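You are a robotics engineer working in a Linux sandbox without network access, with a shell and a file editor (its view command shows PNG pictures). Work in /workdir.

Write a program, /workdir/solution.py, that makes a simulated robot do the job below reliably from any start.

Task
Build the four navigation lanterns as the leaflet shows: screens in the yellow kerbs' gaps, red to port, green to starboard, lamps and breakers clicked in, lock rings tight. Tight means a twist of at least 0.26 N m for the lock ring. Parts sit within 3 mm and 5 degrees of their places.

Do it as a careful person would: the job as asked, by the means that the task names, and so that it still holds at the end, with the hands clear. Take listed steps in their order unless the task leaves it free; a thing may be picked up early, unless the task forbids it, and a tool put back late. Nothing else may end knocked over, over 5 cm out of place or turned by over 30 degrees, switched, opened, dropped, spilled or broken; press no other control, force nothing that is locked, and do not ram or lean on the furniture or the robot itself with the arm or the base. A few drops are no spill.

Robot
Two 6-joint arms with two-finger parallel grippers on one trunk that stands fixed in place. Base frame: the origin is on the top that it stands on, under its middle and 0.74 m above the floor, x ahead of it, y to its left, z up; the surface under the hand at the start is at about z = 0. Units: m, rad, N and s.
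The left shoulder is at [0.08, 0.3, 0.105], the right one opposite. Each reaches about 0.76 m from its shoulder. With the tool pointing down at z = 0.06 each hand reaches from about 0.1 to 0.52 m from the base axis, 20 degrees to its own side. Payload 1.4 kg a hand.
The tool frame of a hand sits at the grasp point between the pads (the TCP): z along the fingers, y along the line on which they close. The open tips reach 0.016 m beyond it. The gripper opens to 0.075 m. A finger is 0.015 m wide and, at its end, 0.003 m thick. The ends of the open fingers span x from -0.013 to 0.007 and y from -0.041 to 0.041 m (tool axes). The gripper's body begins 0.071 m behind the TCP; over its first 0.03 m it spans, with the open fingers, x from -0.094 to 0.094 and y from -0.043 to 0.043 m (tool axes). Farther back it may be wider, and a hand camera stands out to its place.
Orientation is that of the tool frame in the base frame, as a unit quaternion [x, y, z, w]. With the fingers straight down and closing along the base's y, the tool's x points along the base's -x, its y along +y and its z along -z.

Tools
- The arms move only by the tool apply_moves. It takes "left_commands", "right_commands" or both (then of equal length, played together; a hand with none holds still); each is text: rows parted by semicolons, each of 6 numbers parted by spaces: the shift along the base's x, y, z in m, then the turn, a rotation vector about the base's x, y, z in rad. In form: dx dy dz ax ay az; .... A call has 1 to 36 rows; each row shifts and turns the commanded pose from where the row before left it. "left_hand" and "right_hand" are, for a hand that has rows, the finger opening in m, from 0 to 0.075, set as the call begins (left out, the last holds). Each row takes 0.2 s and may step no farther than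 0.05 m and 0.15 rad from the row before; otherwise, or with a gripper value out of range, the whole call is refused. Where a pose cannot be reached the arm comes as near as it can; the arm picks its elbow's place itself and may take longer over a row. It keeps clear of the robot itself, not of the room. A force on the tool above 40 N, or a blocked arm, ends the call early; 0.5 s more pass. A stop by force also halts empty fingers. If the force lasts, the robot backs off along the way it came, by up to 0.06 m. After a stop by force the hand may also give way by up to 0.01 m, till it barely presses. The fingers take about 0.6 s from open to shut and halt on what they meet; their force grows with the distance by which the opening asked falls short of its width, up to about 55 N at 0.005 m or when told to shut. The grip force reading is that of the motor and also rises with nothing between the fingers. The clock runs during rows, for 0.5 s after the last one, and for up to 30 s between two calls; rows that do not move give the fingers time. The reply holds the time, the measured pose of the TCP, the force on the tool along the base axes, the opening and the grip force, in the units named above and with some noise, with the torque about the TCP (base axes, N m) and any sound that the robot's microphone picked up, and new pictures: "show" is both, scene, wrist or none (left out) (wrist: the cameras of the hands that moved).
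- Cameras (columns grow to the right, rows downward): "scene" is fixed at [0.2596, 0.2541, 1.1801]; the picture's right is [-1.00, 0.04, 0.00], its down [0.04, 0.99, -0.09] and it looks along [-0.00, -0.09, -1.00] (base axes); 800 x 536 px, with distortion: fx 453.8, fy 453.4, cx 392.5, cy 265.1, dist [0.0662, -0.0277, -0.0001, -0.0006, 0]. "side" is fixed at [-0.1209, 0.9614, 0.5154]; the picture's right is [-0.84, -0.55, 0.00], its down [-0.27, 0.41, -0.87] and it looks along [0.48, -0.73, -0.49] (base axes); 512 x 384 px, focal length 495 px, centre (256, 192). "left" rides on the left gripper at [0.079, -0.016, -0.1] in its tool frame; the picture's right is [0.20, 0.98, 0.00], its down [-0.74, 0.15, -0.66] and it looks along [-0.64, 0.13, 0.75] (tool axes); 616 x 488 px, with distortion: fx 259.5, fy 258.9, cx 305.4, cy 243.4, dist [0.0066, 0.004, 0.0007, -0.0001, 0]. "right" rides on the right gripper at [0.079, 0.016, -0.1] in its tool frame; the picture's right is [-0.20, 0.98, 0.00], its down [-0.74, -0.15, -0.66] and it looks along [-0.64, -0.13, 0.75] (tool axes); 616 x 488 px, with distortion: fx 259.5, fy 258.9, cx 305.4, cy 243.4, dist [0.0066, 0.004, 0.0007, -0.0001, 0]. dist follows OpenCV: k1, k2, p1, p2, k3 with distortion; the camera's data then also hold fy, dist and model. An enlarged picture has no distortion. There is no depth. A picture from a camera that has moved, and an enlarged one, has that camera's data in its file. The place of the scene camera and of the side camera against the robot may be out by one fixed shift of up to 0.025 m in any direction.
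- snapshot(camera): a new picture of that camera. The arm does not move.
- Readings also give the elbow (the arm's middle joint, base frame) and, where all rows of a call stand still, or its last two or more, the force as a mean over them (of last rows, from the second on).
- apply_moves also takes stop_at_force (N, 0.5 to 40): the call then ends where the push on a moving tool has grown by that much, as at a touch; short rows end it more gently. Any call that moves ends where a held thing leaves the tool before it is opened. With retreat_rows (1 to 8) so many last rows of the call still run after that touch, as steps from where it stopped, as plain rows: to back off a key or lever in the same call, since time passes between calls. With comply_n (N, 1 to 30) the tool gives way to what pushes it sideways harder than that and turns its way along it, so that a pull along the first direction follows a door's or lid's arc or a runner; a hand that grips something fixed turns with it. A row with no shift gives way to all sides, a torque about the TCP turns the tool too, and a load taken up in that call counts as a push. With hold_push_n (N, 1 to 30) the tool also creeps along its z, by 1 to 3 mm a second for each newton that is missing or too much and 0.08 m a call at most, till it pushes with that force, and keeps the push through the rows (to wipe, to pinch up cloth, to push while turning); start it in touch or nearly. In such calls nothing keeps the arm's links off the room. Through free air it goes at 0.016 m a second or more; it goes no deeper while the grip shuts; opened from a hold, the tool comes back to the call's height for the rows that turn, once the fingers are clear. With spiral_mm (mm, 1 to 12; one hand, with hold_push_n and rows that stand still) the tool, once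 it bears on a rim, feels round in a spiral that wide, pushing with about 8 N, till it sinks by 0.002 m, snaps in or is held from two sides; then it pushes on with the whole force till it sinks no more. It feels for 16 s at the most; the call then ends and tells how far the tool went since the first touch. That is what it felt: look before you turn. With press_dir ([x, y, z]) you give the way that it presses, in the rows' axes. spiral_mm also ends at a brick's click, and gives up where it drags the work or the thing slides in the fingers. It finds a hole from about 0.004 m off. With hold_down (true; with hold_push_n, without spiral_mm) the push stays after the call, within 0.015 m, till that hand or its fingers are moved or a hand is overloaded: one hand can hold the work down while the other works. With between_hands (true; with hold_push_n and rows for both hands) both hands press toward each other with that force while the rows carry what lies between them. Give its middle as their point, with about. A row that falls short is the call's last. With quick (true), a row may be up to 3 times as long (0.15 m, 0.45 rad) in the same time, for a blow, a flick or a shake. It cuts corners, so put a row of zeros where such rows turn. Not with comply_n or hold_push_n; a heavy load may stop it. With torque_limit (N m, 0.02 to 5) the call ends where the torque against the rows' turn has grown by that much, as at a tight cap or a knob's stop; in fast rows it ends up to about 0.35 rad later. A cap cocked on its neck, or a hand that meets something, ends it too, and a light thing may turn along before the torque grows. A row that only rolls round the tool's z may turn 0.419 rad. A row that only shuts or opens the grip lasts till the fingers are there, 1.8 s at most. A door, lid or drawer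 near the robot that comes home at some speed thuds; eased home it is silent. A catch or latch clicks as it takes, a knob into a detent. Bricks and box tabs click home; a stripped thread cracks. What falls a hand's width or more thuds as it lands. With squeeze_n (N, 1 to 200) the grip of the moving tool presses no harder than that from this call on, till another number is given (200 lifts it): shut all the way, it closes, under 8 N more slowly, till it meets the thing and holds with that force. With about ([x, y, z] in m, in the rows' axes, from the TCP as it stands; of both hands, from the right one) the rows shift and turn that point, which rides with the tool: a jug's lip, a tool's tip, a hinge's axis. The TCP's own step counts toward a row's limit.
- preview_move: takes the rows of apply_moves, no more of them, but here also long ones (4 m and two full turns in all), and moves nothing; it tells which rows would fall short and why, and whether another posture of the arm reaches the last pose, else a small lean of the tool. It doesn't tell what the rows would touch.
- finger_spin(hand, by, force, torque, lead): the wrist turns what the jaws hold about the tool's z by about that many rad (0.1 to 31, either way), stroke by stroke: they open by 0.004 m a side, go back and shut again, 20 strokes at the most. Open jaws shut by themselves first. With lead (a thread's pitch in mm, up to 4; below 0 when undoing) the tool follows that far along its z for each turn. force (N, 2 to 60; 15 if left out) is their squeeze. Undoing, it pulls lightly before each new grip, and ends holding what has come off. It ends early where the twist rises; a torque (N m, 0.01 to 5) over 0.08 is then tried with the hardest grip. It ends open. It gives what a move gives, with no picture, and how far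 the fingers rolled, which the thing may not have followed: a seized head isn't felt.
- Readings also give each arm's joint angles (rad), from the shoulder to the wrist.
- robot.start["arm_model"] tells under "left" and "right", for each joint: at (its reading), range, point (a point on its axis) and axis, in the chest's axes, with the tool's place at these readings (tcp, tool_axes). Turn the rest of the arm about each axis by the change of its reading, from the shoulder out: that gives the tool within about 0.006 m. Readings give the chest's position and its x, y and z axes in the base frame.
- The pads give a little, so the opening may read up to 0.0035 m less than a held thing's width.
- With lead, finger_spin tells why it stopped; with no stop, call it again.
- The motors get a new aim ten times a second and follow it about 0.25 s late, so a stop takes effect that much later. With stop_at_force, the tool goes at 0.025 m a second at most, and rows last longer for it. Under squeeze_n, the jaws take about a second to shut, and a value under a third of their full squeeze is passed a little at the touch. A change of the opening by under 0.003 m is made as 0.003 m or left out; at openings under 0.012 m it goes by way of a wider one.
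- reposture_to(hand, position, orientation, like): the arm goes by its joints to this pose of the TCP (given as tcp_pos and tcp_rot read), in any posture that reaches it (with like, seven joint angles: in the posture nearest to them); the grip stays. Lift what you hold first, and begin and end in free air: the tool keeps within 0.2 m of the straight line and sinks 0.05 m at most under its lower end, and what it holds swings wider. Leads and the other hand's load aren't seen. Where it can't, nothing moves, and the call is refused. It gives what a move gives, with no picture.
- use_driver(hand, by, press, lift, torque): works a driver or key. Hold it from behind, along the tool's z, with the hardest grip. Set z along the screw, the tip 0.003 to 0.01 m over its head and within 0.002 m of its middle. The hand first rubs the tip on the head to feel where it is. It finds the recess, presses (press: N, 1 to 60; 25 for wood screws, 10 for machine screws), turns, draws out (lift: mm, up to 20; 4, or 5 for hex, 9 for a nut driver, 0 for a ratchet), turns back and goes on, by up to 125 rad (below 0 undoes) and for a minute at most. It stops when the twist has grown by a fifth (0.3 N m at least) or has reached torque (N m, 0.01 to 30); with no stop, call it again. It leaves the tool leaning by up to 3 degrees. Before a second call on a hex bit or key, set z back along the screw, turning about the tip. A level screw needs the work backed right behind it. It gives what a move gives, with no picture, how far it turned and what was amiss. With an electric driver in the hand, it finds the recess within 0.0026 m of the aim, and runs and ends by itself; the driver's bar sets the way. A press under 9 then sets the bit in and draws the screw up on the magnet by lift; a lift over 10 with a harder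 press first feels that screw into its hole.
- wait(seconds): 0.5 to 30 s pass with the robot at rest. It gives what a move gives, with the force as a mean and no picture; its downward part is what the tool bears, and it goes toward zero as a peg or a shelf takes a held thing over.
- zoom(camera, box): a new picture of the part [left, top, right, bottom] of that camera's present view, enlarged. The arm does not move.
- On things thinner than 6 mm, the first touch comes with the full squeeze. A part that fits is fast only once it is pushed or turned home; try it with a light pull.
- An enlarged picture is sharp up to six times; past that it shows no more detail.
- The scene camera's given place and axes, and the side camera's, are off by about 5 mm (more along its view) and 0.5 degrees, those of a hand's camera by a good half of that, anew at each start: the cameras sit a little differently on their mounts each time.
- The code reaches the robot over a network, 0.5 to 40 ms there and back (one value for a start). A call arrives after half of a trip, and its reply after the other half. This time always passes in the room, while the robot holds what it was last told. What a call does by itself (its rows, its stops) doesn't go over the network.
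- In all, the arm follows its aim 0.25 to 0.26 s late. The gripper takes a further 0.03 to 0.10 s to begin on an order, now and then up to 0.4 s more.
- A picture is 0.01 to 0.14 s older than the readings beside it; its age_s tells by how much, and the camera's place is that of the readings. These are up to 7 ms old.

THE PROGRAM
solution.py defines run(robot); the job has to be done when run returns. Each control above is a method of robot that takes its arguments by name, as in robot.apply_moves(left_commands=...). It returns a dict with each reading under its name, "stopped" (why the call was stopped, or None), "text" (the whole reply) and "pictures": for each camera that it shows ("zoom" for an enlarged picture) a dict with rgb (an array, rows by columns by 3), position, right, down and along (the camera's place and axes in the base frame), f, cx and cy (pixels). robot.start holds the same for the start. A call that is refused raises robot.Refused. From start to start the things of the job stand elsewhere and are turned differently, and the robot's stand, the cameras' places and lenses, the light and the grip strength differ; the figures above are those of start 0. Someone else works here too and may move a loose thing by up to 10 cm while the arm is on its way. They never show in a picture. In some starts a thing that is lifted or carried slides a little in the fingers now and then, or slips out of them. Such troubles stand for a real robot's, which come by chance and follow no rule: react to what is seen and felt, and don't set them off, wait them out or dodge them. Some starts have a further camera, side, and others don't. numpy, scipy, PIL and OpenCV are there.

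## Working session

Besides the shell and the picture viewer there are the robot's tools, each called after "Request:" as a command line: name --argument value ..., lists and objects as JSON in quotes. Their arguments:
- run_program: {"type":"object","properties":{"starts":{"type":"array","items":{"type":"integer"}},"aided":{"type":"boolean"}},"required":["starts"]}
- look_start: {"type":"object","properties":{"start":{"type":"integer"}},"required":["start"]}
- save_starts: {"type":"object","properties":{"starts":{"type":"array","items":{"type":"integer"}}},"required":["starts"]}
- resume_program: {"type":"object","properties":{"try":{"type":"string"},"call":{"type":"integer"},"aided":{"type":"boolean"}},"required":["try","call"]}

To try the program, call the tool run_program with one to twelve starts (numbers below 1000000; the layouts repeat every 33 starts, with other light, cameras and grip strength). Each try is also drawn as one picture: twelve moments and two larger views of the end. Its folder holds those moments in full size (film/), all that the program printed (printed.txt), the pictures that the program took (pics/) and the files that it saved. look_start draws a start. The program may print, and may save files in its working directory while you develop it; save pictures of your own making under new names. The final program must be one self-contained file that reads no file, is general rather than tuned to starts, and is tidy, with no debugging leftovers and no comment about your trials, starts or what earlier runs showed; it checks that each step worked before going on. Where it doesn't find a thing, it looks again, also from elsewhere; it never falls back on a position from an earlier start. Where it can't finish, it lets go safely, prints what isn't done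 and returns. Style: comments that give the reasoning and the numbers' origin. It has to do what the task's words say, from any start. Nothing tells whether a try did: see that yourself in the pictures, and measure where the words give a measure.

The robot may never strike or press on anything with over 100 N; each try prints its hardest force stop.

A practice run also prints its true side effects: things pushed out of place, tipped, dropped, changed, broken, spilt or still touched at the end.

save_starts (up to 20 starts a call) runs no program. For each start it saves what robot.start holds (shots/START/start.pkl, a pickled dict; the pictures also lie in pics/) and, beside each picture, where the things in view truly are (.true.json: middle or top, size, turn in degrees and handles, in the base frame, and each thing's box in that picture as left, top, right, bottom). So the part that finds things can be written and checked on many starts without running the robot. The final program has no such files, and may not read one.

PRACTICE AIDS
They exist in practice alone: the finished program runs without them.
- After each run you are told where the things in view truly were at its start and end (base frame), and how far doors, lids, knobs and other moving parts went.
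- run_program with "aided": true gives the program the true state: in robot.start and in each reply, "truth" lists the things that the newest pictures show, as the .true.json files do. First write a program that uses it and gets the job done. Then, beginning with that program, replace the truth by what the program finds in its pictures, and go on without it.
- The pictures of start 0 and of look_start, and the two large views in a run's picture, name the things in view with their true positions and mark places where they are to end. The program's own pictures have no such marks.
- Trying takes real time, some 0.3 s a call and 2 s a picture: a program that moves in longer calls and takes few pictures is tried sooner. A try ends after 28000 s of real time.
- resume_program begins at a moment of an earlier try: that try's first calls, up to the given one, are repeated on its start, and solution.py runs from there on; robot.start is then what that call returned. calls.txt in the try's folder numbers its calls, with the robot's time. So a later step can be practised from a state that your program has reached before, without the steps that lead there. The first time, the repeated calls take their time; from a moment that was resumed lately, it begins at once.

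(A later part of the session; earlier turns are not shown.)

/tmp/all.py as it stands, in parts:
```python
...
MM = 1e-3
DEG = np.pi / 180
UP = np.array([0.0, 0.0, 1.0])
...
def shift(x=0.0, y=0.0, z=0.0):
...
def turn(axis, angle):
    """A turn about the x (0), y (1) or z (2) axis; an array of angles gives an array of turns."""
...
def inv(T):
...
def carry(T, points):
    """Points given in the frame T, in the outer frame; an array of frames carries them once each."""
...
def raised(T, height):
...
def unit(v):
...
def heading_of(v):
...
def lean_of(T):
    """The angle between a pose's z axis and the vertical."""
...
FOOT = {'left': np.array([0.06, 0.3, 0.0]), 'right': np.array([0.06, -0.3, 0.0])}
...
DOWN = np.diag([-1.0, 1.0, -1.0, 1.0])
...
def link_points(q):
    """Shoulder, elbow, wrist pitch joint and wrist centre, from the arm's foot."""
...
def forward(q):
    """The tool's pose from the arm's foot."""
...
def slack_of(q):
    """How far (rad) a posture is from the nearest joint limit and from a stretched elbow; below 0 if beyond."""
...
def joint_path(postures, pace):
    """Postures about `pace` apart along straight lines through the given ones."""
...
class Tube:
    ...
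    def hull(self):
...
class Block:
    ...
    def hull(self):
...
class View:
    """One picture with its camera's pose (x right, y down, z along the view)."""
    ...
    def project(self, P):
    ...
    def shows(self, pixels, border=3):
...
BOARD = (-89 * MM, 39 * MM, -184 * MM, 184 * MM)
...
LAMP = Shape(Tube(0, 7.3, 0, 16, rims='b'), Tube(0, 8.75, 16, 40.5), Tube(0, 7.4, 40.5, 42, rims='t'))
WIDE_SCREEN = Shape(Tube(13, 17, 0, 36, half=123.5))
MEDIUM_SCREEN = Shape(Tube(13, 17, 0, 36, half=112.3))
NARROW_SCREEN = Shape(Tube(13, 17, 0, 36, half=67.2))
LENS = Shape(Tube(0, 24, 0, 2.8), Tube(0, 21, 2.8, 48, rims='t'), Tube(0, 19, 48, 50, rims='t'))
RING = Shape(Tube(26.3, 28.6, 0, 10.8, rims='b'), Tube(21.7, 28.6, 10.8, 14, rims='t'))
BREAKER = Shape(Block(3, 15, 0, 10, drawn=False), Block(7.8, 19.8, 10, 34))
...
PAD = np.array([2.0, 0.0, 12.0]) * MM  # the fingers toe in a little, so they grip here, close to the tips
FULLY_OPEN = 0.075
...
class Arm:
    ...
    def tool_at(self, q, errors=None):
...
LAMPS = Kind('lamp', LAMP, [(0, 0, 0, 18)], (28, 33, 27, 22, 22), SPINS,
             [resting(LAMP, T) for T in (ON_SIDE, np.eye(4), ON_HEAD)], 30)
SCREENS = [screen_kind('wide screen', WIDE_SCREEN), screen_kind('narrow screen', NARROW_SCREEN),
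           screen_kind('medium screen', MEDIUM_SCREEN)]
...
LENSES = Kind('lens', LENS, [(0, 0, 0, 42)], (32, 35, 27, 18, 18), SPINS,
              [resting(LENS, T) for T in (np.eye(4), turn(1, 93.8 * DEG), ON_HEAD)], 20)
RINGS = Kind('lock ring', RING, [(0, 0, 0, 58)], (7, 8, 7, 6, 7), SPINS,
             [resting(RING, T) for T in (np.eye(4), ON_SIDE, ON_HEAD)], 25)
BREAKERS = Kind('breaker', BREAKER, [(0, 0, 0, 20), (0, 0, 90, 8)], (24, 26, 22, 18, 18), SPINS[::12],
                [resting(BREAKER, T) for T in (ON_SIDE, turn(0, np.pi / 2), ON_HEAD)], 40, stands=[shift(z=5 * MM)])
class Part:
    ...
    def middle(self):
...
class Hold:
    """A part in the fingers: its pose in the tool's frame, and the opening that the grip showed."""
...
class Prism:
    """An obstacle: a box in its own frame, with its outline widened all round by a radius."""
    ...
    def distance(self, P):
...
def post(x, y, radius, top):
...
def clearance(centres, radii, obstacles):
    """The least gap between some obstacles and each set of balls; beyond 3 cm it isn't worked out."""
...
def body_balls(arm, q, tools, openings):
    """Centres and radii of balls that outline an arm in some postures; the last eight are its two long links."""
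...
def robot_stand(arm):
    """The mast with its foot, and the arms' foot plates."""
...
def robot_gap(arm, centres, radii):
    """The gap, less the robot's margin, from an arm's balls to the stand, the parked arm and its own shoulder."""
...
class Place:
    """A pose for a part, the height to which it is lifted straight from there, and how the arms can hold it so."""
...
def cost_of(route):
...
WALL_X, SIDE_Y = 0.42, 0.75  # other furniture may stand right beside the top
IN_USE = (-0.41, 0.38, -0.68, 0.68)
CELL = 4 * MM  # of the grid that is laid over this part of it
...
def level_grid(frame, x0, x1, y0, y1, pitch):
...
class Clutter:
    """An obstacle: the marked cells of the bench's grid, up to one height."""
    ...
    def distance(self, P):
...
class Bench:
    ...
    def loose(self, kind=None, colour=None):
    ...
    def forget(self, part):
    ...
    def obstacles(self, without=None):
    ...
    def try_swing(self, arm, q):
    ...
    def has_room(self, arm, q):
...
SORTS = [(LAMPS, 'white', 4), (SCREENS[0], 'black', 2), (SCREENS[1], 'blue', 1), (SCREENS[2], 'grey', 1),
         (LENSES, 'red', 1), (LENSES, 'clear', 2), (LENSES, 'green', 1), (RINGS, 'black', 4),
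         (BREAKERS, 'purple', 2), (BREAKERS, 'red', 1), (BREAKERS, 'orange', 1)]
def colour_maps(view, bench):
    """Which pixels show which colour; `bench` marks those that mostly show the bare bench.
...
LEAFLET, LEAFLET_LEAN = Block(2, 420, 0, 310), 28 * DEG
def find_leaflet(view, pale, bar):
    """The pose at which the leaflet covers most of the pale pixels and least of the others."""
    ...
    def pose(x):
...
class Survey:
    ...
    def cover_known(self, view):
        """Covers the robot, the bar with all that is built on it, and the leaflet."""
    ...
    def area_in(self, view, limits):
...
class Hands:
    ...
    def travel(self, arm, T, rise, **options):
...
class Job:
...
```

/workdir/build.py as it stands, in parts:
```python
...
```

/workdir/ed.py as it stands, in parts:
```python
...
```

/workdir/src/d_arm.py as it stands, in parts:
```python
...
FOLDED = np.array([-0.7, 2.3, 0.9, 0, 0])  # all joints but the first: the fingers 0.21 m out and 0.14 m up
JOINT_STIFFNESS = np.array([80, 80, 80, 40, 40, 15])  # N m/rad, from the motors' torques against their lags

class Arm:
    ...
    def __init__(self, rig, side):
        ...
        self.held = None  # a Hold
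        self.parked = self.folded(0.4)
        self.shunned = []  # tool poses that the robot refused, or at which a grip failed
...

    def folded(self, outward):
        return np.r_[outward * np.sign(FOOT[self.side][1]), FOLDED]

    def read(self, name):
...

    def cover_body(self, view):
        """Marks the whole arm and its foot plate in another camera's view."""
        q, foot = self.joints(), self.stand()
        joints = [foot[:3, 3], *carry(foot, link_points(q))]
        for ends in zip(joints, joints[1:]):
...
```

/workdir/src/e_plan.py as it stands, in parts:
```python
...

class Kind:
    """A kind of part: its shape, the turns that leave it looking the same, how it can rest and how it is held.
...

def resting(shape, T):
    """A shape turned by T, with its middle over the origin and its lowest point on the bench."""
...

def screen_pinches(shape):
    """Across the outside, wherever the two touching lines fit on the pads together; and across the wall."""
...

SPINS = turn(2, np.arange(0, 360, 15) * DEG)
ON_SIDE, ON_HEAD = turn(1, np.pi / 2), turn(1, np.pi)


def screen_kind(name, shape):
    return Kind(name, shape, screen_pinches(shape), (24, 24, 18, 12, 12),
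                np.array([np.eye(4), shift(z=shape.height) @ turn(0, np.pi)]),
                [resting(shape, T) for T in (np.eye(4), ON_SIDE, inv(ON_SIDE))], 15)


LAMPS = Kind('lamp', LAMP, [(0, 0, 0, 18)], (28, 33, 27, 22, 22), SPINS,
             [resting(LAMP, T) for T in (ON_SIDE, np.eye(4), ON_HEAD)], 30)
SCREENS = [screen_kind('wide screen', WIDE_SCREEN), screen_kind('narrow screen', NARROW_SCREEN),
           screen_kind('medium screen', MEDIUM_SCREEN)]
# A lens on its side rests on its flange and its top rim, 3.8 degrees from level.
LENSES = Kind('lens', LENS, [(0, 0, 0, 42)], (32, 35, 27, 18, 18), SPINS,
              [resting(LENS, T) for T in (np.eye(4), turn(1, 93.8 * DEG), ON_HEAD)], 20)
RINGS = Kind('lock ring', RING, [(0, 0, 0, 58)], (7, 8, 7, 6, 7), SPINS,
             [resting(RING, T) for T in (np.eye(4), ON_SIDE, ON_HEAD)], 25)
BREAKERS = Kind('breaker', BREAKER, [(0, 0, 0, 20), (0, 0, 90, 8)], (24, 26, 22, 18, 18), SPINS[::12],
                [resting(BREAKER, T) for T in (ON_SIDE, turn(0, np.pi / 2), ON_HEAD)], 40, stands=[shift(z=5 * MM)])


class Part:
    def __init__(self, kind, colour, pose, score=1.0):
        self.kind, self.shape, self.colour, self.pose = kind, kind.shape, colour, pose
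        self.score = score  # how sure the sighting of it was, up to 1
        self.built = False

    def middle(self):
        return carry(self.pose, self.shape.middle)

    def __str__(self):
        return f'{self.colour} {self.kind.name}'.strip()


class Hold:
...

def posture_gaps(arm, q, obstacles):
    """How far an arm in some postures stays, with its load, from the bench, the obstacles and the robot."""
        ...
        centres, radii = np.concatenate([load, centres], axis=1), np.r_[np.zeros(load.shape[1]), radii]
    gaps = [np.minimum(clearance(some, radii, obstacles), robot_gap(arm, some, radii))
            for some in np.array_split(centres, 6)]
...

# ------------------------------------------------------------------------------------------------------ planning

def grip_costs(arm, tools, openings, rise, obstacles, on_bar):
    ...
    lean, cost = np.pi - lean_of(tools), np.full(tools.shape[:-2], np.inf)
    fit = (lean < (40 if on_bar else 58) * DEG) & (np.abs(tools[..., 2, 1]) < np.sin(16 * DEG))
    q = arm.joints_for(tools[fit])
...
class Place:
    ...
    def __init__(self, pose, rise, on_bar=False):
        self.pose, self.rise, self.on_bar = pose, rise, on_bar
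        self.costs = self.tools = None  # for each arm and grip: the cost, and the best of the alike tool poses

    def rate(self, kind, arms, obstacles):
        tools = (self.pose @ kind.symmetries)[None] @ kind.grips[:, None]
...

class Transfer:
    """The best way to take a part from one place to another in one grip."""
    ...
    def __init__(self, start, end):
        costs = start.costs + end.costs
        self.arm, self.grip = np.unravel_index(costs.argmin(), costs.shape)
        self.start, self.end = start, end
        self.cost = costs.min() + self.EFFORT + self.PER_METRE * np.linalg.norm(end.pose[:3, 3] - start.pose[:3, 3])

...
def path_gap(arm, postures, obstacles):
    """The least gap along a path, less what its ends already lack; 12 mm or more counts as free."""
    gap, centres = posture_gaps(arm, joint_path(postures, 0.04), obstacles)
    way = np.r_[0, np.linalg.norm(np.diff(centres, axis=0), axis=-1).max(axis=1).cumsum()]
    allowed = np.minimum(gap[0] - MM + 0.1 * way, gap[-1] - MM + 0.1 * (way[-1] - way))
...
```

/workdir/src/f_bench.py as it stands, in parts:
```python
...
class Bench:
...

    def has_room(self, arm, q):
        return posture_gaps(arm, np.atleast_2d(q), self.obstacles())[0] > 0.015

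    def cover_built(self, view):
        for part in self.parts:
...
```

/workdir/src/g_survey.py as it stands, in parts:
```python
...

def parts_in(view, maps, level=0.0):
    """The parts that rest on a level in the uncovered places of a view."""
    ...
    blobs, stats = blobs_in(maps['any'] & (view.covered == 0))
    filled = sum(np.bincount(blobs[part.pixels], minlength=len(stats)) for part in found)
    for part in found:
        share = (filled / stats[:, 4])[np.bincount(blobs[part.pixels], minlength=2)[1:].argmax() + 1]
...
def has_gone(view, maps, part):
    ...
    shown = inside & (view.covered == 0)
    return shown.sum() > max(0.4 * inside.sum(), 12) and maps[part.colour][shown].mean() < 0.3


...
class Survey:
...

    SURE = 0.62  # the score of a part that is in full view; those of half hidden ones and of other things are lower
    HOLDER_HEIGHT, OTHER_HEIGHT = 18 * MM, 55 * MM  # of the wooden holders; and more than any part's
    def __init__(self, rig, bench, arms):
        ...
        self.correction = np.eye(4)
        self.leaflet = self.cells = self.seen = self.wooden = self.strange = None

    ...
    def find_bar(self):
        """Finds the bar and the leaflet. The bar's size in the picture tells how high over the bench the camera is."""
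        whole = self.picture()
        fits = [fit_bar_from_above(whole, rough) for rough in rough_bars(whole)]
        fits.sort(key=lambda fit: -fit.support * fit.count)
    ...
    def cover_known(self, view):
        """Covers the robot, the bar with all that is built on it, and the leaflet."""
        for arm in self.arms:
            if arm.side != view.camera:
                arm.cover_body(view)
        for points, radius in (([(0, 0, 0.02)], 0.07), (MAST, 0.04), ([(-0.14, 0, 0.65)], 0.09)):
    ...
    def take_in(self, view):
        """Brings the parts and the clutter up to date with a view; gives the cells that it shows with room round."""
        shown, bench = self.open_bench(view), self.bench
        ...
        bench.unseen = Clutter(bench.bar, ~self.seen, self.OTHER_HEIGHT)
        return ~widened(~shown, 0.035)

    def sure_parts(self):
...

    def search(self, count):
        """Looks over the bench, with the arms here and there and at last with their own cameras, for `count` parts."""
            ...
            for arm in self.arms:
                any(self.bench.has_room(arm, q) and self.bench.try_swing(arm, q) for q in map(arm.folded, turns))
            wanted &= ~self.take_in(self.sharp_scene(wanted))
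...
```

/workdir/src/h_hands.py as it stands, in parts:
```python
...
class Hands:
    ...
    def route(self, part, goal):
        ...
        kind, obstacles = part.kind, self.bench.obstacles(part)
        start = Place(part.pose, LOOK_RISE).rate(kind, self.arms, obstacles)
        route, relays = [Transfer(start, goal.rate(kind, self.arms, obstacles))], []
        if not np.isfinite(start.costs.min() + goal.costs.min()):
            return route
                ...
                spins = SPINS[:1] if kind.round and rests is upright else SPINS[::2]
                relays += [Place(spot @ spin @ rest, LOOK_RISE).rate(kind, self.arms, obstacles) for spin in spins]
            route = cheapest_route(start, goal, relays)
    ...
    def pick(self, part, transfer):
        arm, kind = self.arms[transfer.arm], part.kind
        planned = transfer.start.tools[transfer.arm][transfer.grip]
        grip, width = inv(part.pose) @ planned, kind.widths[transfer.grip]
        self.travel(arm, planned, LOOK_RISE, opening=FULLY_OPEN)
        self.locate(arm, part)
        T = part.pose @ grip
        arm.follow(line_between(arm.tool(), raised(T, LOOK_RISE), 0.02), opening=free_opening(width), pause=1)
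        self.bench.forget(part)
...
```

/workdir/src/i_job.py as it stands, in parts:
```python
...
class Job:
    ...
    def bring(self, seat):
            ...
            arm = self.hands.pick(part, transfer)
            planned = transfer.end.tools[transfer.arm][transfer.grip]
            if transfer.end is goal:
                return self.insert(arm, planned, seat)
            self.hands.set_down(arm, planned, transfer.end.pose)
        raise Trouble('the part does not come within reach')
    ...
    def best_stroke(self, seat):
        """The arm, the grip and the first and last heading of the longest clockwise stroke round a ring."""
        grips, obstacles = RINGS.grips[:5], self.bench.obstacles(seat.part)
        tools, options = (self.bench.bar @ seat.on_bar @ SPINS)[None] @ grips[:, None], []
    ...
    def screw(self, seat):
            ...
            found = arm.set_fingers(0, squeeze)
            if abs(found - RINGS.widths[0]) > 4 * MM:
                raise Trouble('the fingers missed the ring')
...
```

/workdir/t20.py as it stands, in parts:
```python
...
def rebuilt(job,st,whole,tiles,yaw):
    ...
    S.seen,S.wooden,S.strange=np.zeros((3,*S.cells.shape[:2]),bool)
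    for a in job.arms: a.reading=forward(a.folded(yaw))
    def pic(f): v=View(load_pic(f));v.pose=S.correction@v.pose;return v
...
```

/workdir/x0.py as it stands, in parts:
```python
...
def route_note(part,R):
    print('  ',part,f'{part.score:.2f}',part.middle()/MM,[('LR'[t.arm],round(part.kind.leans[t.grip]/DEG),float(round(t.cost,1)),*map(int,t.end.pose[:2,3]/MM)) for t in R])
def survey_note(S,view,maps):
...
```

View /tmp/m.png

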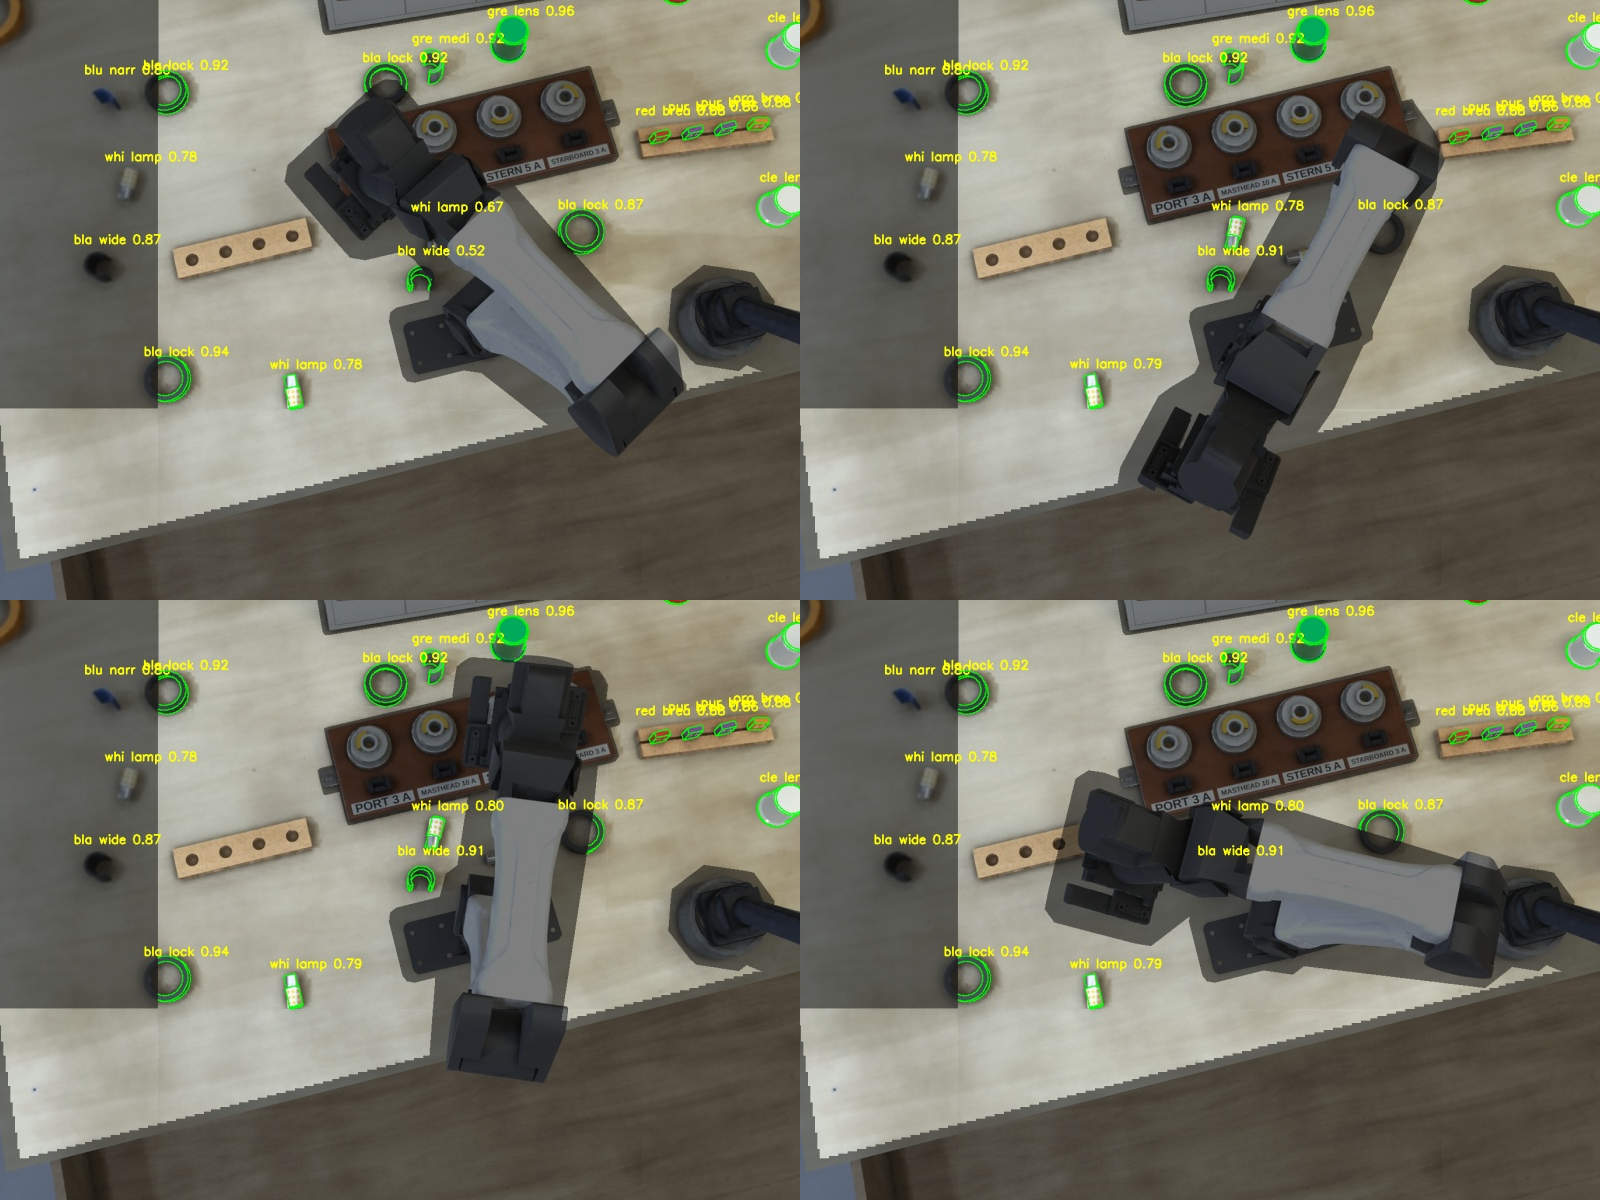

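```bash
cd /workdir && python - <<'E'
from ed import *
sub('d_arm.py',"JOINT_STIFFNESS =","UNFOLDED = np.array([0.25, 1.45, 1.15, 0, 0])  # 0.33 m out and as high, with the elbow ahead of the foot\nJOINT_STIFFNESS =")
sub('d_arm.py','''    def folded(self, outward):
        return np.r_[outward * np.sign(FOOT[self.side][1]), FOLDED]
''','''    def turned_out(self, angle, posture=FOLDED):
        return np.r_[angle * np.sign(FOOT[self.side][1]), posture]
''')
sub('d_arm.py','self.folded(0.4)','self.turned_out(0.4)')
sub('i_job.py','arm.folded','arm.turned_out')
sub('d_arm.py','''    def cover_body(self, view):
        """Marks the whole arm and its foot plate in another camera's view."""
        q, foot = self.joints(), self.stand()
''','''    def cover_body(self, view, q):
        """Marks the whole arm in some posture, and its foot plate, in another camera's view."""
        foot = self.stand()
''')
sub('g_survey.py','arm.cover_body(view)','arm.cover_body(view, arm.joints())')
sub('g_survey.py','''    filled = sum(np.bincount(blobs[part.pixels], minlength=len(stats)) for part in found)
''','''    filled = np.bincount(blobs[sum((hull_pixels(view, part) for part in found), 0 * view.covered) > 0], minlength=len(stats))
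''')
sub('g_survey.py','''def parts_in(''','''def hull_pixels(view, part):
    """A part's outline with its hollow, where the shaded bench takes on the part's colour."""
    outline = cv2.convexHull(view.project(carry(part.pose, part.shape.hull)).round().astype(np.int32))
    return cv2.fillConvexPoly(0 * view.covered, outline, 1)


def parts_in(''')
between('g_survey.py','    def search(self','        for arm in self.arms:\n            self.bench.try_swing(arm.other','''    def stand_aside(self, arm, worth):
        """Takes an arm to the posture in which it hides the least of some cells' worth from the scene camera."""
        pixels = self.whole.project(self.cells)

        def hidden(q):
            self.whole.covered[:] = 0
            arm.cover_body(self.whole, q)
            return worth[~self.whole.shows(pixels)].sum()

        postures = np.array([arm.turned_out(angle, posture) for angle in np.arange(-0.8, 2.5, 0.4)
                             for posture in (FOLDED, UNFOLDED)])
        for q in sorted(postures[self.bench.has_room(arm, postures)], key=hidden)[:4]:
            if self.bench.try_swing(arm, q):
                return

    def search(self, count):
        """Looks over the bench, with the arms here and there and at last with their own cameras, for `count` parts."""
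        worth = np.ones(self.seen.shape)
        for _ in range(5):
            for arm in self.arms:
                self.stand_aside(arm, worth)
            shown = self.take_in(self.sharp_scene(worth > 0))
            worth *= np.where(shown, 0.1, 1) * widened(~shown, 0.035)  # a part at the edge may have been cut off
            if self.sure_parts() >= count:
                return
''')
sub('g_survey.py','''gives the cells that it shows with room round."""''','''gives the cells that it shows."""''')
sub('g_survey.py','        return ~widened(~shown, 0.035)\n','        return shown\n')
sub('g_survey.py','''        whole = self.picture()
        fits =''','''        whole = self.whole = self.picture()
        fits =''')
sub('g_survey.py','self.leaflet = self.cells =','self.whole = self.leaflet = self.cells =')
sub('g_survey.py','SURE = 0.62','SURE = 0.55')
E
sed -i 's/a.folded(yaw)/a.turned_out(yaw)/' t20.py; python - <<'E'
from dev import *
for u in (FOLDED,UNFOLDED):
    q=np.r_[0,u];print(forward(q)[:3,3]*1000,180-lean_of(forward(q))/DEG,link_points(q)*1000,slack_of(q))
E
python t20.py 12 13 14 15 16 17 18 19 20 22
```

```text
[205.1   0.0 141.0] 36.76055121729419 [[  20.0    0.0  105.0]
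 [-150.1   -0.0  306.9]
 [  96.6    0.0  359.7]
 [ 140.9    0.0  300.5]] 0.5866096640466089
[362.9   0.0 146.0] 16.70702838771541 [[ 20.0   0.0 105.0]
 [ 85.3   0.0 360.8]
 [336.0   0.0 388.7]
 [357.3   0.0 317.8]] 0.3032763307132756
   survey #121 c0 scene 15 16 ['black wide screen 0.47']
   survey #122 c0 scene 18 20 ['white lamp 0.52', 'black wide screen 0.47']
12 missing []
   survey #131 c0 scene 20 20 ['white lamp 0.67', 'blue narrow screen 0.61']
13 missing []
   survey #141 c0 scene 18 19 ['blue narrow screen 0.54']
   survey #142 c0 scene 19 20 ['blue narrow screen 0.54']
14 missing []
   survey #151 c0 scene 18 18 []
   survey #152 c0 scene 19 19 ['white lamp 0.66']
15 missing [('blue', 'narrow screen')]
   survey #161 c0 scene 18 18 ['white lamp 0.64', 'white lamp 0.63', 'white lamp 0.58']
   survey #162 c0 scene 19 19 ['white lamp 0.64', 'white lamp 0.59']
16 missing [('black', 'lock ring')]
   survey #171 c0 scene 18 18 ['white lamp 0.68', 'white lamp 0.67', 'white lamp 0.57']
   survey #172 c0 scene 20 20 ['white lamp 0.68', 'white lamp 0.67', 'white lamp 0.57', 'green lens 0.68']
17 missing []
   survey #181 c0 scene 19 19 []
   survey #182 c0 scene 19 19 []
18 missing [('blue', 'narrow screen')]
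   survey #191 c0 scene 17 18 ['white lamp 0.64', 'blue narrow screen 0.43']
   survey #192 c0 scene 18 20 ['white lamp 0.65', 'white lamp 0.50', 'blue narrow screen 0.43']
19 missing []
   survey #201 c0 scene 16 17 ['white lamp 0.62', 'black lock ring 0.53']
   survey #202 c0 scene 18 18 ['white lamp 0.67']
20 missing [('white', 'lamp'), ('black', 'lock ring')]
   survey #221 c0 scene 15 18 ['blue narrow screen 0.54', 'red lens 0.48', 'clear lens 0.42']
   survey #222 c0 scene 20 20 ['blue narrow screen 0.55']
22 missing []
```

```bash
cd /workdir && python - <<'E'
from ed import *
between('g_survey.py','def hull_pixels','def parts_in','')
sub('g_survey.py','''    filled = np.bincount(blobs[sum((hull_pixels(view, part) for part in found), 0 * view.covered) > 0], minlength=len(stats))
''','''    outlines = np.zeros_like(view.covered)
    for part in found:  # with their hollows, where the shaded bench takes on their colour
        cv2.fillConvexPoly(outlines, cv2.convexHull(np.int32(part.pixels[::-1]).T.copy()), 1)
    filled = np.bincount(blobs[outlines > 0], minlength=len(stats))
''')
E
python t20.py 14 15 19 22 | grep -v "1 c0"
```

```text
   survey #142 c0 scene 20 20 []
14 missing []
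   survey #152 c0 scene 20 20 ['white lamp 0.66']
15 missing []
   survey #192 c0 scene 19 20 ['white lamp 0.65', 'white lamp 0.50']
19 missing []
   survey #222 c0 scene 20 20 []
22 missing []
```

```bash
cd /workdir && cat > t21.py <<'E'
from t17 import *
from common import load_true
KINDS={k.name:k for k,_,_ in SORTS}
def state_job(s):
    run=f'/workdir/runs/013_start{s}'
    if 12<=s<=23 and s!=21:
        job,st=setup(run,s);b=job.bench;S=job.survey;S.leaflet=st['leaflet']
        b.parts=[Part(KINDS[k],c,T,sc) for k,c,T,sc,_ in st['parts']]
        solid=lambda m:cv2.morphologyEx(m.view(np.uint8),cv2.MORPH_OPEN,np.ones((3,3))).view(bool)
        b.clutter=[Clutter(b.bar,solid(st['wooden']),.018)];b.unseen=Clutter(b.bar,~st['seen'],.055)
        if s in(14,15):
            for t in load_true(s):
                if not any(np.linalg.norm(p.middle()-t['centre'])<.03 for p in b.parts): b.parts.append(true_part(t))
    else:
        class R: start=pickle.load(open(f'/workdir/shots/{s}/start.pkl','rb'))
        job=Job(R);b=job.bench;S=job.survey;b.bar=pickle.load(open('/workdir/bars.pkl','rb'))[s];b.bar[2,3]=0
        v=View(R.start['pictures']['scene']);S.cover_known(v)
        S.leaflet=find_leaflet(v,colour_maps(v,S.area_in(v,(IN_USE[0],BOARD[1],*IN_USE[2:]))&(v.covered==0))['clear'],b.bar)
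        b.parts=[true_part(t) for t in load_true(s)];g=level_grid(b.bar,*IN_USE,CELL);b.unseen=Clutter(b.bar,np.zeros(g.shape[:2],bool),.055)
        br=[p for p in b.parts if p.kind is BREAKERS]
        if len(br)==2:
            m=(br[0].middle()+br[1].middle())/2;u=unit(br[0].middle()-br[1].middle());d=g-m
            b.clutter=[Clutter(b.bar,(abs(d@u)<.08)&(abs(d@np.cross(UP,u))<.016),.018)]
    b.fixtures=[Prism(b.bar@shift(WALL_X+.5),.5,1.5,0,-1,2),*(Prism(b.bar@shift(y=k*(SIDE_Y+.5)),1.5,.5,0,-1,2) for k in(-1,1)),Prism(S.leaflet@shift(.1),.104,LEAFLET.y+5*MM,0,-.01,LEAFLET.top+.01)]
    for a in job.arms:
        a.parked=next((q for q in map(a.turned_out,(1.,.8,.6)) if b.has_room(a,q)),a.parked);a.reading=a.aim=forward(a.parked);a.may_swing=lambda g:True
        def swing(goals,a=a,opening=None,**k):
            a.reading=a.aim=forward(goals[-1])
            if opening is not None: a.opening=opening
        a.swing=swing
    return job
def true_part(t):
    n=t['name'];c=t['centre'];T=shift(c[0],c[1])@turn(2,t['yaw']*DEG)
    for key,k,col in(('wide',SCREENS[0],'black'),('narrow',SCREENS[1],'blue'),('medium',SCREENS[2],'grey'),('red l',LENSES,'red'),('green',LENSES,'green'),('clear',LENSES,'clear'),('ring',RINGS,'black'),('lamp',LAMPS,'white'),('three',BREAKERS,'purple'),('ten',BREAKERS,'red'),('five',BREAKERS,'orange')):
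        if key in n: return Part(k,col,T@(k.stands+k.rests)[0])
def simulate(s):
    job=state_job(s);b=job.bench;H=job.hands;out=[];t0=time.process_time()
    for seat in job.seats:
        goal=Place(b.bar@seat.on_bar,seat.rise,True);R={p:H.route(p,goal) for p in b.loose(seat.kind,seat.colour)}
        if not R: continue
        p=min(R,key=lambda p:cost_of(R[p]));r=R[p];c=cost_of(r)-6*len(r);tag=''.join('LR'[t.arm] for t in r);err=''
        if np.isfinite(c):
            for t in r:
                a=job.arms[t.arm]
                try:
                    T=t.start.tools[t.arm][t.grip];H.travel(a,T,LOOK_RISE,opening=.075);b.forget(p)
                    a.held=Hold(p,inv(T)@p.pose,p.kind.widths[t.grip]);H.travel(a,t.end.tools[t.arm][t.grip],t.end.rise)
                except Trouble as e: err+='!'+str(e)[4:30]+('H' if a.held else '')
                b.forget(p);a.held=None;p.pose=t.end.pose;b.parts.append(p);a.opening=.04
        else: err=f'@{(p.middle()*1000).round()} {goal.costs.min():.0f}'
        p.pose=goal.pose;p.built=True
        if seat.kind is RINGS:
            seat.part=p;seat.arm=job.arms[r[-1].arm];dev.DEBUG=False
            try: st=job.best_stroke(seat);tag+=f'/{st[0].side[0]}{(st[2]-st[3])/DEG:.0f}'
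            except Trouble: err+='!stroke'
        out.append(f'{seat.kind.name.split()[-1][:2]}:{tag}{c:.0f}{err}')
    print(s,f'{time.process_time()-t0:.0f}s',[round(a.parked[0],1) .item() for a in job.arms],*out,flush=True)
if __name__=='__main__':
    for s in map(int,sys.argv[1:]): simulate(s)
E
(OMP_NUM_THREADS=1 python t21.py 0 1 2 3 12 14 > /tmp/a.txt 2>&1 & OMP_NUM_THREADS=1 python t21.py 15 16 19 20 21 23 > /tmp/b.txt 2>&1; wait); cat /tmp/a.txt /tmp/b.txt
```

```text
0 16s [0.4, -0.4] la:LLL5 la:LLL6 la:LLL8 sc:L1 sc:L2 sc:L1 sc:LR5 le:L2 le:R3 le:R2 le:R2 ri:L/l1201 ri:L/l1203 ri:L/l1203 br:R6 br:R3
1 16s [0.4, -0.4] la:LRR6 la:RRR6 la:LRR7 sc:R1 sc:R1 sc:R2 sc:R1 le:R3 le:R1 le:R1 le:R1 ri:L/l1204 ri:L/r1207 ri:LR/r1204 br:R3 br:R2
2 15s [0.4, -0.4] la:LLL6 la:LRL8 la:LRL8 sc:L1 sc:LL4 sc:L1 sc:L3 le:L1 le:L1 le:L3 le:R4 ri:L/l1201 ri:L/l1201 ri:LL/l1208 br:L3 br:L2
3 14s [0.4, -0.4] la:LRL6 la:LLR16 la:Linf@[397.0 -47.0   9.0] 0 sc:R1 sc:R1 sc:LR3 sc:R6 le:R3 le:R2 le:R2 le:R1 ri:L/l1202 ri:R/r1202 ri:L/r1207 br:R3 br:R2
12 43s [0.4, -0.4] la:LL5 la:LRL6 la:LRL6 la:LRL6 sc:L1 sc:L1 sc:L4 sc:LL5 le:L5 le:L1 le:L1 le:R1 ri:L/l1202 ri:L/l1203 ri:R/l1205 ri:L/l1208 br:L4 br:Linf@[ 633.0 -469.0   22.0] 1 br:R3 br:R2
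14 19s [0.4, -1.0] la:LL5 la:LLL5 la:Linf@[672.0 225.0   9.0] 0 la:Linf@[585.0 209.0   9.0] 0 sc:L2 sc:LL2 sc:LL7 sc:L4 le:L4 le:L2 le:L3 le:L1 ri:L/l1204 ri:L/l1209!left arm has no free way tH ri:L/l120inf@[775.0 231.0   7.0] 0 ri:L/l120inf@[729.0 426.0   7.0] 0 br:L3 br:L2 br:L3 br:L2
15 39s [1.0, -0.4] la:LR4 la:RLR5 la:LLR6 la:LLR8 sc:R1 sc:LR7 sc:R2 sc:LR3 le:R5 le:R3 le:R5 le:Linf@[ 783.0 -228.0   25.0] 1 ri:R/r1201 ri:R/r1202 ri:R/r1205 ri:LR/r1205 br:R3 br:R2 br:R2
16 25s [0.4, -0.4] la:LRR6 la:LLR6 la:RLR7 la:LLR13 sc:R1 sc:LR3 sc:R2 sc:R3 le:RR6 le:R2 le:R6 le:R1 ri:R/r1202 ri:R/r1202 ri:LR/r1204 ri:LR/r1205 br:R3 br:R3 br:R3 br:R2
19 32s [0.4, -0.4] la:RR6 la:RR8 la:LLR7 la:LLR21 sc:R2 sc:L3 sc:L7 sc:LR4 le:R2 le:R2 le:R2 le:R2 ri:L/l1202 ri:R/r1202 ri:R/r1204 ri:LR/r1204 br:R3 br:R3 br:R2
20 18s [0.4, -0.4] la:R1 la:LR5 la:RR8 la:Linf@[ 399.0 -167.0    9.0] 0 sc:R1 sc:RR2 sc:R1 sc:LR3 le:R2 le:R1 le:R3 le:R3 ri:R/r1202 ri:R/r1202 ri:R/r1206 ri:L/r120inf@[ 679.0 -816.0   28.0] 0 br:R3 br:R2 br:R3 br:R2
21 13s [0.4, -0.4] la:LL5 la:LLL6 la:LLL7 sc:L1 sc:L2 sc:L1 sc:Linf@[601.0 662.0  18.0] 0 le:RL4 le:L2 le:L2 le:L2 ri:L/l1201 ri:L/l1202 ri:L/l1206 br:L4 br:L3
23 14s [0.4, -0.4] la:LLL5 la:LLL7 la:Linf@[374.0 707.0   9.0] 0 sc:L4 sc:Linf@[499.0 709.0  18.0] 0 sc:L1 sc:L7 le:L5 le:L2 le:L5 le:L1 ri:L/l1201 ri:L/l1202 ri:L/l1203 ri:L/l1205 br:L3 br:L2 br:L3 br:L2
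```

```bash
cd /workdir && python - <<'E'
from t21 import *
job=state_job(0);b=job.bench
for a in job.arms:
    q=np.array([a.turned_out(x) for x in(1,.8,.6,.4,0)]);C,r=body_balls(a,q,a.tool_at(q),.075)
    print(clearance(C,r,b.obstacles())*1000,robot_gap(a,C,r)*1000,[(o.distance(C)-r).min(axis=1)*1000 for o in robot_stand(a)],(post(*a.stand()[:2,3],.04,.14).distance(C[:,:-8])-r[:-8]).min(axis=1)*1000)
E
```

```text
[30.0 30.0 30.0 30.0 30.0] [5.4 5.4 5.4 5.4 5.4] [array([118.8, 129.1, 147.8, 172.3, 230.1]), array([184.2, 190.3, 198.5, 205.5, 213.6]), array([90.5, 90.5, 90.5, 90.5, 90.5]), array([428.3, 441.0, 454.5, 464.6, 473.0])] [25.4 25.4 25.4 25.4 25.4]
[30.0 30.0 30.0 30.0 30.0] [5.4 5.4 5.4 5.4 5.4] [array([118.8, 129.1, 147.8, 172.3, 230.1]), array([184.2, 190.3, 198.5, 205.5, 213.6]), array([90.5, 90.5, 90.5, 90.5, 90.5]), array([428.3, 441.0, 454.5, 464.6, 473.0])] [25.4 25.4 25.4 25.4 25.4]
```

```bash
cd /workdir && python - <<'E'
from ed import *
between('e_plan.py','class Kind:','def resting','''def free_opening(width, spare=14 * MM):
    """The opening at which the fingers pass a part with room to spare."""
    return min(width + spare, FULLY_OPEN)


def grip_table(rows):
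    """Grips as an array of records, from rows of pinch, height (mm), lean (degrees), spare opening (mm) and doubt.

    A pinch is a frame on the part's underside, its y along the line on which the fingers close, and a width.
    The tool may lean about that line by any angle: over a standing part it leans little, over a lying one by about
    a right angle. Half of that serves both, and so stands a lying part up. The doubt adds to a grip's cost.
    """
    return np.rec.array([(raised(frame, height * MM) @ turn(1, -lean * DEG) @ DOWN @ shift(*-PAD), width,
                          free_opening(width, spare * MM), doubt) for (frame, width), height, lean, spare, doubt in rows],
                        dtype=[('pose', float, (4, 4)), ('width', float), ('opening', float), ('doubt', float)])


def pinch(width, heading=0.0):
    return turn(2, heading * DEG), width * MM


class Kind:
    """A kind of part: its shape, the turns that leave it looking the same, how it can rest and how it is held."""

    LEANS = (0, 6, 14, 24, 35, 45, 52, 65, 78, 90, 105, 120, 135, 155, 180, -8, -20, -33, -40, -45, -50, -60, -75, -90,
             -105, -120, -135, -155)

    def __init__(self, name, shape, pinches, heights, symmetries, rests, squeeze, stands=(), odd=()):
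        """`heights` (mm): where the pads go when the hand comes from the part's top, side and bottom."""
        self.name, self.shape, self.symmetries, self.rests, self.squeeze = name, shape, symmetries, rests, squeeze
        self.round, self.stands = len(symmetries) > 2, list(stands)
        self.grips = grip_table((one, np.interp(abs(lean), [0, 45, 90, 135, 180], heights), lean, 14, 0)
                                for one, lean in itertools.product(pinches, self.LEANS))
        # Less sure grips, for a part that is hemmed in or far off: near its ends, or with the fingers barely open.
        top = shape.height / MM - 5
        self.odd_grips = grip_table([*odd, *((one, height, lean, spare, 11 / spare) for one, height, lean, spare in
                                             itertools.product(pinches, np.linspace(min(heights) - 2, top, 4),
                                                               range(-180, 180, 5), (14, 7)))])


''')
between('e_plan.py','def screen_pinches','class Part:','''SPINS = turn(2, np.arange(0, 360, 15) * DEG)
ON_SIDE, ON_HEAD = turn(1, np.pi / 2), turn(1, np.pi)


def screen_kind(name, shape):
    """A screen is held across its outside wherever both touching lines fit on the pads, or else by its wall's top."""
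    tube, pinches, by_wall = shape.solids[0], [], []
    for frame in turn(2, np.arange(0, 360, 12) * DEG):
        along, across = frame[:3, :2].T
        sides = heading_of(np.array([-across, across]))
        first, second = carry(turn(2, np.clip(sides, -tube.half, tube.half)), [tube.outer, 0, 0])
        if abs((second - first) @ along) < 5 * MM:
            pinches.append((shift(*(first + second) / 2) @ frame, (second - first) @ across))
        for side in sides[np.abs(sides) < tube.half - 30 * DEG]:
            middle = shift(*carry(turn(2, side), [tube.inner, 0, 0])) @ frame  # a flat finger bridges the wall's curve
            by_wall += [((middle @ shift(0.07 * MM * lean), 7 * MM), 31, lean, 13, 2) for lean in range(-55, 56, 5)]
    return Kind(name, shape, pinches, (24, 24, 18, 12, 12), np.array([np.eye(4), shift(z=shape.height) @ turn(0, np.pi)]),
                [resting(shape, T) for T in (np.eye(4), ON_SIDE, inv(ON_SIDE))], 15, odd=by_wall)


LAMPS = Kind('lamp', LAMP, [pinch(18)], (28, 33, 27, 22, 22), SPINS,
             [resting(LAMP, T) for T in (ON_SIDE, np.eye(4), ON_HEAD)], 30,
             odd=[((turn(0, side * np.pi / 2), LAMP.height), 21, lean, spare, 7 / spare)  # end to end
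                  for side, lean, spare in itertools.product((-1, 1), (0, 5, 10), (14, 7))])
SCREENS = [screen_kind('wide screen', WIDE_SCREEN), screen_kind('narrow screen', NARROW_SCREEN),
           screen_kind('medium screen', MEDIUM_SCREEN)]
# A lens on its side rests on its flange and its top rim, 3.8 degrees from level.
LENSES = Kind('lens', LENS, [pinch(42)], (32, 35, 27, 18, 18), SPINS,
              [resting(LENS, T) for T in (np.eye(4), turn(1, 93.8 * DEG), ON_HEAD)], 20)
RINGS = Kind('lock ring', RING, [pinch(58)], (7, 8, 7, 7, 7), SPINS,
             [resting(RING, T) for T in (np.eye(4), ON_SIDE, ON_HEAD)], 25)
BREAKERS = Kind('breaker', BREAKER, [pinch(20), pinch(8, 90)], (24, 26, 22, 18, 18), SPINS[::12],
                [resting(BREAKER, T) for T in (ON_SIDE, turn(0, np.pi / 2), ON_HEAD)], 40, stands=[shift(z=5 * MM)])


''')
between('e_plan.py','    def rate(self','class Transfer','''    def rate(self, kind, grips, arms, obstacles):
        tools = (self.pose @ kind.symmetries)[None] @ grips.pose[:, None]
        costs = np.array([grip_costs(arm, tools, grips.opening[:, None], self.rise, obstacles, self.on_bar) for arm in arms])
        self.grips, self.tools = grips, tools[np.arange(len(tools)), costs.argmin(axis=-1)]
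        self.costs = costs.min(axis=-1) + (4 if self.on_bar else 1) * grips.doubt
        return self


''')
sub('e_plan.py','self.costs = self.tools = None','self.grips = self.costs = self.tools = None')
sub('e_plan.py','''        self.arm, self.grip = np.unravel_index(costs.argmin(), costs.shape)
        self.start, self.end = start, end
''','''        self.arm, _ = best = np.unravel_index(costs.argmin(), costs.shape)
        self.start, self.end, self.grip = start, end, start.grips[best[1]]
        self.takes, self.puts = start.tools[best], end.tools[best]  # the tool's poses
''')
sub('e_plan.py','(40 if on_bar else 58)','(40 if on_bar else 75)')
sub('e_plan.py','np.minimum(clearance(some, radii, obstacles), robot_gap(arm, some, radii))','np.minimum(clearance(some, radii, obstacles), robot_gap(arm, some, radii) + 0.01)')
sub('f_bench.py','self.obstacles())[0] > 0.015','self.obstacles())[0] > 0.012')
sub('h_hands.py','''        start = Place(part.pose, LOOK_RISE).rate(kind, self.arms, obstacles)
        route, relays = [Transfer(start, goal.rate(kind, self.arms, obstacles))], []
''','''        start, grips = Place(part.pose, LOOK_RISE), kind.grips
        if start.rate(kind, grips, self.arms, obstacles).costs.min() > 3:
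            costs = start.rate(kind, kind.odd_grips, self.arms, obstacles).costs
            grips = np.r_[grips, kind.odd_grips[np.unique(costs.argsort(axis=1)[:, :15])]].view(np.recarray)
        route, relays = [Transfer(*(place.rate(kind, grips, self.arms, obstacles) for place in (start, goal)))], []
''')
sub('h_hands.py','LOOK_RISE).rate(kind, self.arms, obstacles) for spin','LOOK_RISE).rate(kind, grips, self.arms, obstacles) for spin')
sub('h_hands.py','''        planned = transfer.start.tools[transfer.arm][transfer.grip]
        grip, width = inv(part.pose) @ planned, kind.widths[transfer.grip]
''','''        planned, width = transfer.takes, transfer.grip.width
        grip = inv(part.pose) @ planned
''')
sub('h_hands.py','opening=free_opening(width), pause=1)','opening=transfer.grip.opening, pause=1)')
sub('i_job.py','''            planned = transfer.end.tools[transfer.arm][transfer.grip]
''','')
sub('i_job.py','return self.insert(arm, planned, seat)','return self.insert(arm, transfer.puts, seat)')
sub('i_job.py','self.hands.set_down(arm, planned, transfer.end.pose)','self.hands.set_down(arm, transfer.puts, transfer.end.pose)')
sub('i_job.py','RINGS.grips[:5]','RINGS.grips.pose[:5]')
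sub('i_job.py','RINGS.widths[0]','RINGS.grips.width[0]')
sub('x0.py',"round(part.kind.leans[t.grip]/DEG)","round(180-lean_of(t.takes)/DEG),round(180-lean_of(t.puts)/DEG),round(t.grip.width/MM),float(round(t.grip.doubt,1))")
sub('t21.py','T=t.start.tools[t.arm][t.grip]','T=t.takes')
sub('t21.py','p.kind.widths[t.grip]);H.travel(a,t.end.tools[t.arm][t.grip],','t.grip.width);H.travel(a,t.puts,')
sub('t21.py',"tag=''.join('LR'[t.arm] for t in r)","tag=''.join('LRlr'[t.arm+2*(t.grip.doubt>0)] for t in r)")
sub('t21.py',"{(st[2]-st[3])/DEG:.0f}'","{(st[2]-st[3])/DEG:.0f}/'")
E
(OMP_NUM_THREADS=1 python t21.py 0 1 2 3 12 14 > /tmp/a.txt 2>&1 & OMP_NUM_THREADS=1 python t21.py 15 16 19 20 21 23 > /tmp/b.txt 2>&1; wait); cat /tmp/a.txt /tmp/b.txt
```

```text
0 20s [1.0, -1.0] la:LLL5 la:LLL6 la:LLL8 sc:L1 sc:L2 sc:L1 sc:LR5 le:L2 le:R3 le:R2 le:R2 ri:L/l120/1 ri:L/l120/3 ri:L/l120/3 br:R6 br:R3
1 18s [0.6, -1.0] la:LRR6 la:RRR6 la:LRR7 sc:R1 sc:R1 sc:R2 sc:R1 le:R3 le:R1 le:R1 le:R1 ri:L/l120/4 ri:L/r120/7 ri:LR/r120/4 br:R3 br:R2
2 17s [1.0, -0.4] la:LLL6 la:LRL8 la:LRL8 sc:L1 sc:LL4 sc:L1 sc:L3 le:L1 le:L1 le:L3 le:R4 ri:L/l120/1 ri:L/l120/1 ri:LL/l120/8 br:L3 br:L2
3 31s [1.0, -1.0] la:LRL6 la:lLR8 la:rLR12 sc:R1 sc:R1 sc:LR3 sc:R6 le:R3 le:R2 le:R2 le:R1 ri:L/l120/2 ri:R/r120/2 ri:L/r120/7 br:R3 br:R2
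12 51s [1.0, -1.0] la:LL5 la:LRL6 la:LRL6 la:LRL6 sc:L1 sc:L1 sc:L4 sc:LL5 le:L5 le:L1 le:L1 le:R1 ri:L/l120/2 ri:L/l120/3 ri:R/l120/5 ri:L/l120/8 br:L4 br:Linf@[ 633.0 -469.0   22.0] 1 br:R3 br:R2
14 30s [1.0, -1.0] la:LL5 la:LLL5 la:Linf@[672.0 225.0   9.0] 0 la:Linf@[585.0 209.0   9.0] 0 sc:L2 sc:LL2 sc:LL7 sc:L4 le:L4 le:L2 le:L3 le:L1 ri:L/l120/4 ri:L/l120/9!left arm has no free way tH ri:L/l120/inf@[775.0 231.0   7.0] 0 ri:L/l120/inf@[729.0 426.0   7.0] 0 br:L3 br:L2 br:L3 br:L2
15 46s [1.0, -0.4] la:LR4 la:RLR5 la:LLR6 la:LLR8 sc:R1 sc:LR7 sc:R2 sc:LR3 le:R5 le:R3 le:R5 le:Linf@[ 783.0 -228.0   25.0] 1 ri:R/r120/1 ri:R/r120/2 ri:R/r120/5 ri:LR/r120/5 br:R3 br:R2 br:R2
16 34s [0.4, -0.4] la:LRR6 la:LLR6 la:rLR7 la:RLR6 sc:R1 sc:LR3 sc:R2 sc:R3 le:RR6 le:R2 le:R6 le:R1 ri:R/r120/2 ri:R/r120/2 ri:LR/r120/4 ri:LR/r120/5 br:R3 br:R3 br:R3 br:R2
19 48s [0.4, -1.0] la:RR6 la:RR8 la:LLR7 la:lLR11 sc:R2 sc:L3 sc:L7 sc:LR4 le:R2 le:R2 le:R2 le:R2 ri:L/l120/2 ri:R/r120/2 ri:R/r120/4 ri:LR/r120/4 br:R3 br:R3 br:R2
20 37s [0.4, -1.0] la:R1 la:LR5 la:RR8 la:rRR7 sc:R1 sc:RR2 sc:R1 sc:LR3 le:R2 le:R1 le:R3 le:R3 ri:R/r120/2 ri:R/r120/2 ri:R/r120/6 ri:L/r120/inf@[ 679.0 -816.0   28.0] 0 br:R3 br:R2 br:R3 br:R2
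21 34s [1.0, -0.4] la:LL5 la:LLL6 la:LLL7 sc:L1 sc:L2 sc:L1 sc:lL9 le:RL4 le:L2 le:L2 le:L2 ri:L/l120/1 ri:L/l120/2 ri:L/l120/6 br:L4 br:L3
23 31s [1.0, -0.4] la:LLL5 la:LLL7 la:lLL8 sc:L4 sc:lL8 sc:L1 sc:L7 le:L5 le:L2 le:L5 le:L1 ri:L/l120/1 ri:L/l120/2 ri:L/l120/3 ri:L/l120/5 br:L3 br:L2 br:L3 br:L2
```

```bash
cd /workdir && python - <<'E'
from ed import *
sub('f_bench.py','''    def has_room(self, arm, q):
        return posture_gaps(arm, np.atleast_2d(q), self.obstacles())[0] > 0.012
''','''    def has_room(self, arm, q):
        q = np.atleast_2d(q)
        return clearance(*body_balls(arm, q, arm.tool_at(q), FULLY_OPEN), self.obstacles()) > 0.015
''')
between('e_plan.py','def posture_gaps','# ------------------------------------------------------------------------------------------------------ planning','')
sub('e_plan.py','''    gap, centres = posture_gaps(arm, joint_path(postures, 0.04), obstacles)
''','''    q = joint_path(postures, 0.04)
    tools = arm.tool_at(q)
    centres, radii = body_balls(arm, q, tools, arm.held.width if arm.held else arm.opening)
    if arm.held:
        load = carry(tools @ arm.held.pose, arm.held.shape.hull[::2])
        centres, radii = np.concatenate([load, centres], axis=1), np.r_[np.zeros(load.shape[1]), radii]
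    gap = np.concatenate([np.minimum(clearance(some, radii, obstacles), robot_gap(arm, some, radii) + 0.01)
                          for some in np.array_split(centres, 6) if len(some)])
    gap = np.minimum(gap, (centres[..., 2] - radii).min(axis=1))
''')
E
python build.py x0.py
```

```text
(no output)
```

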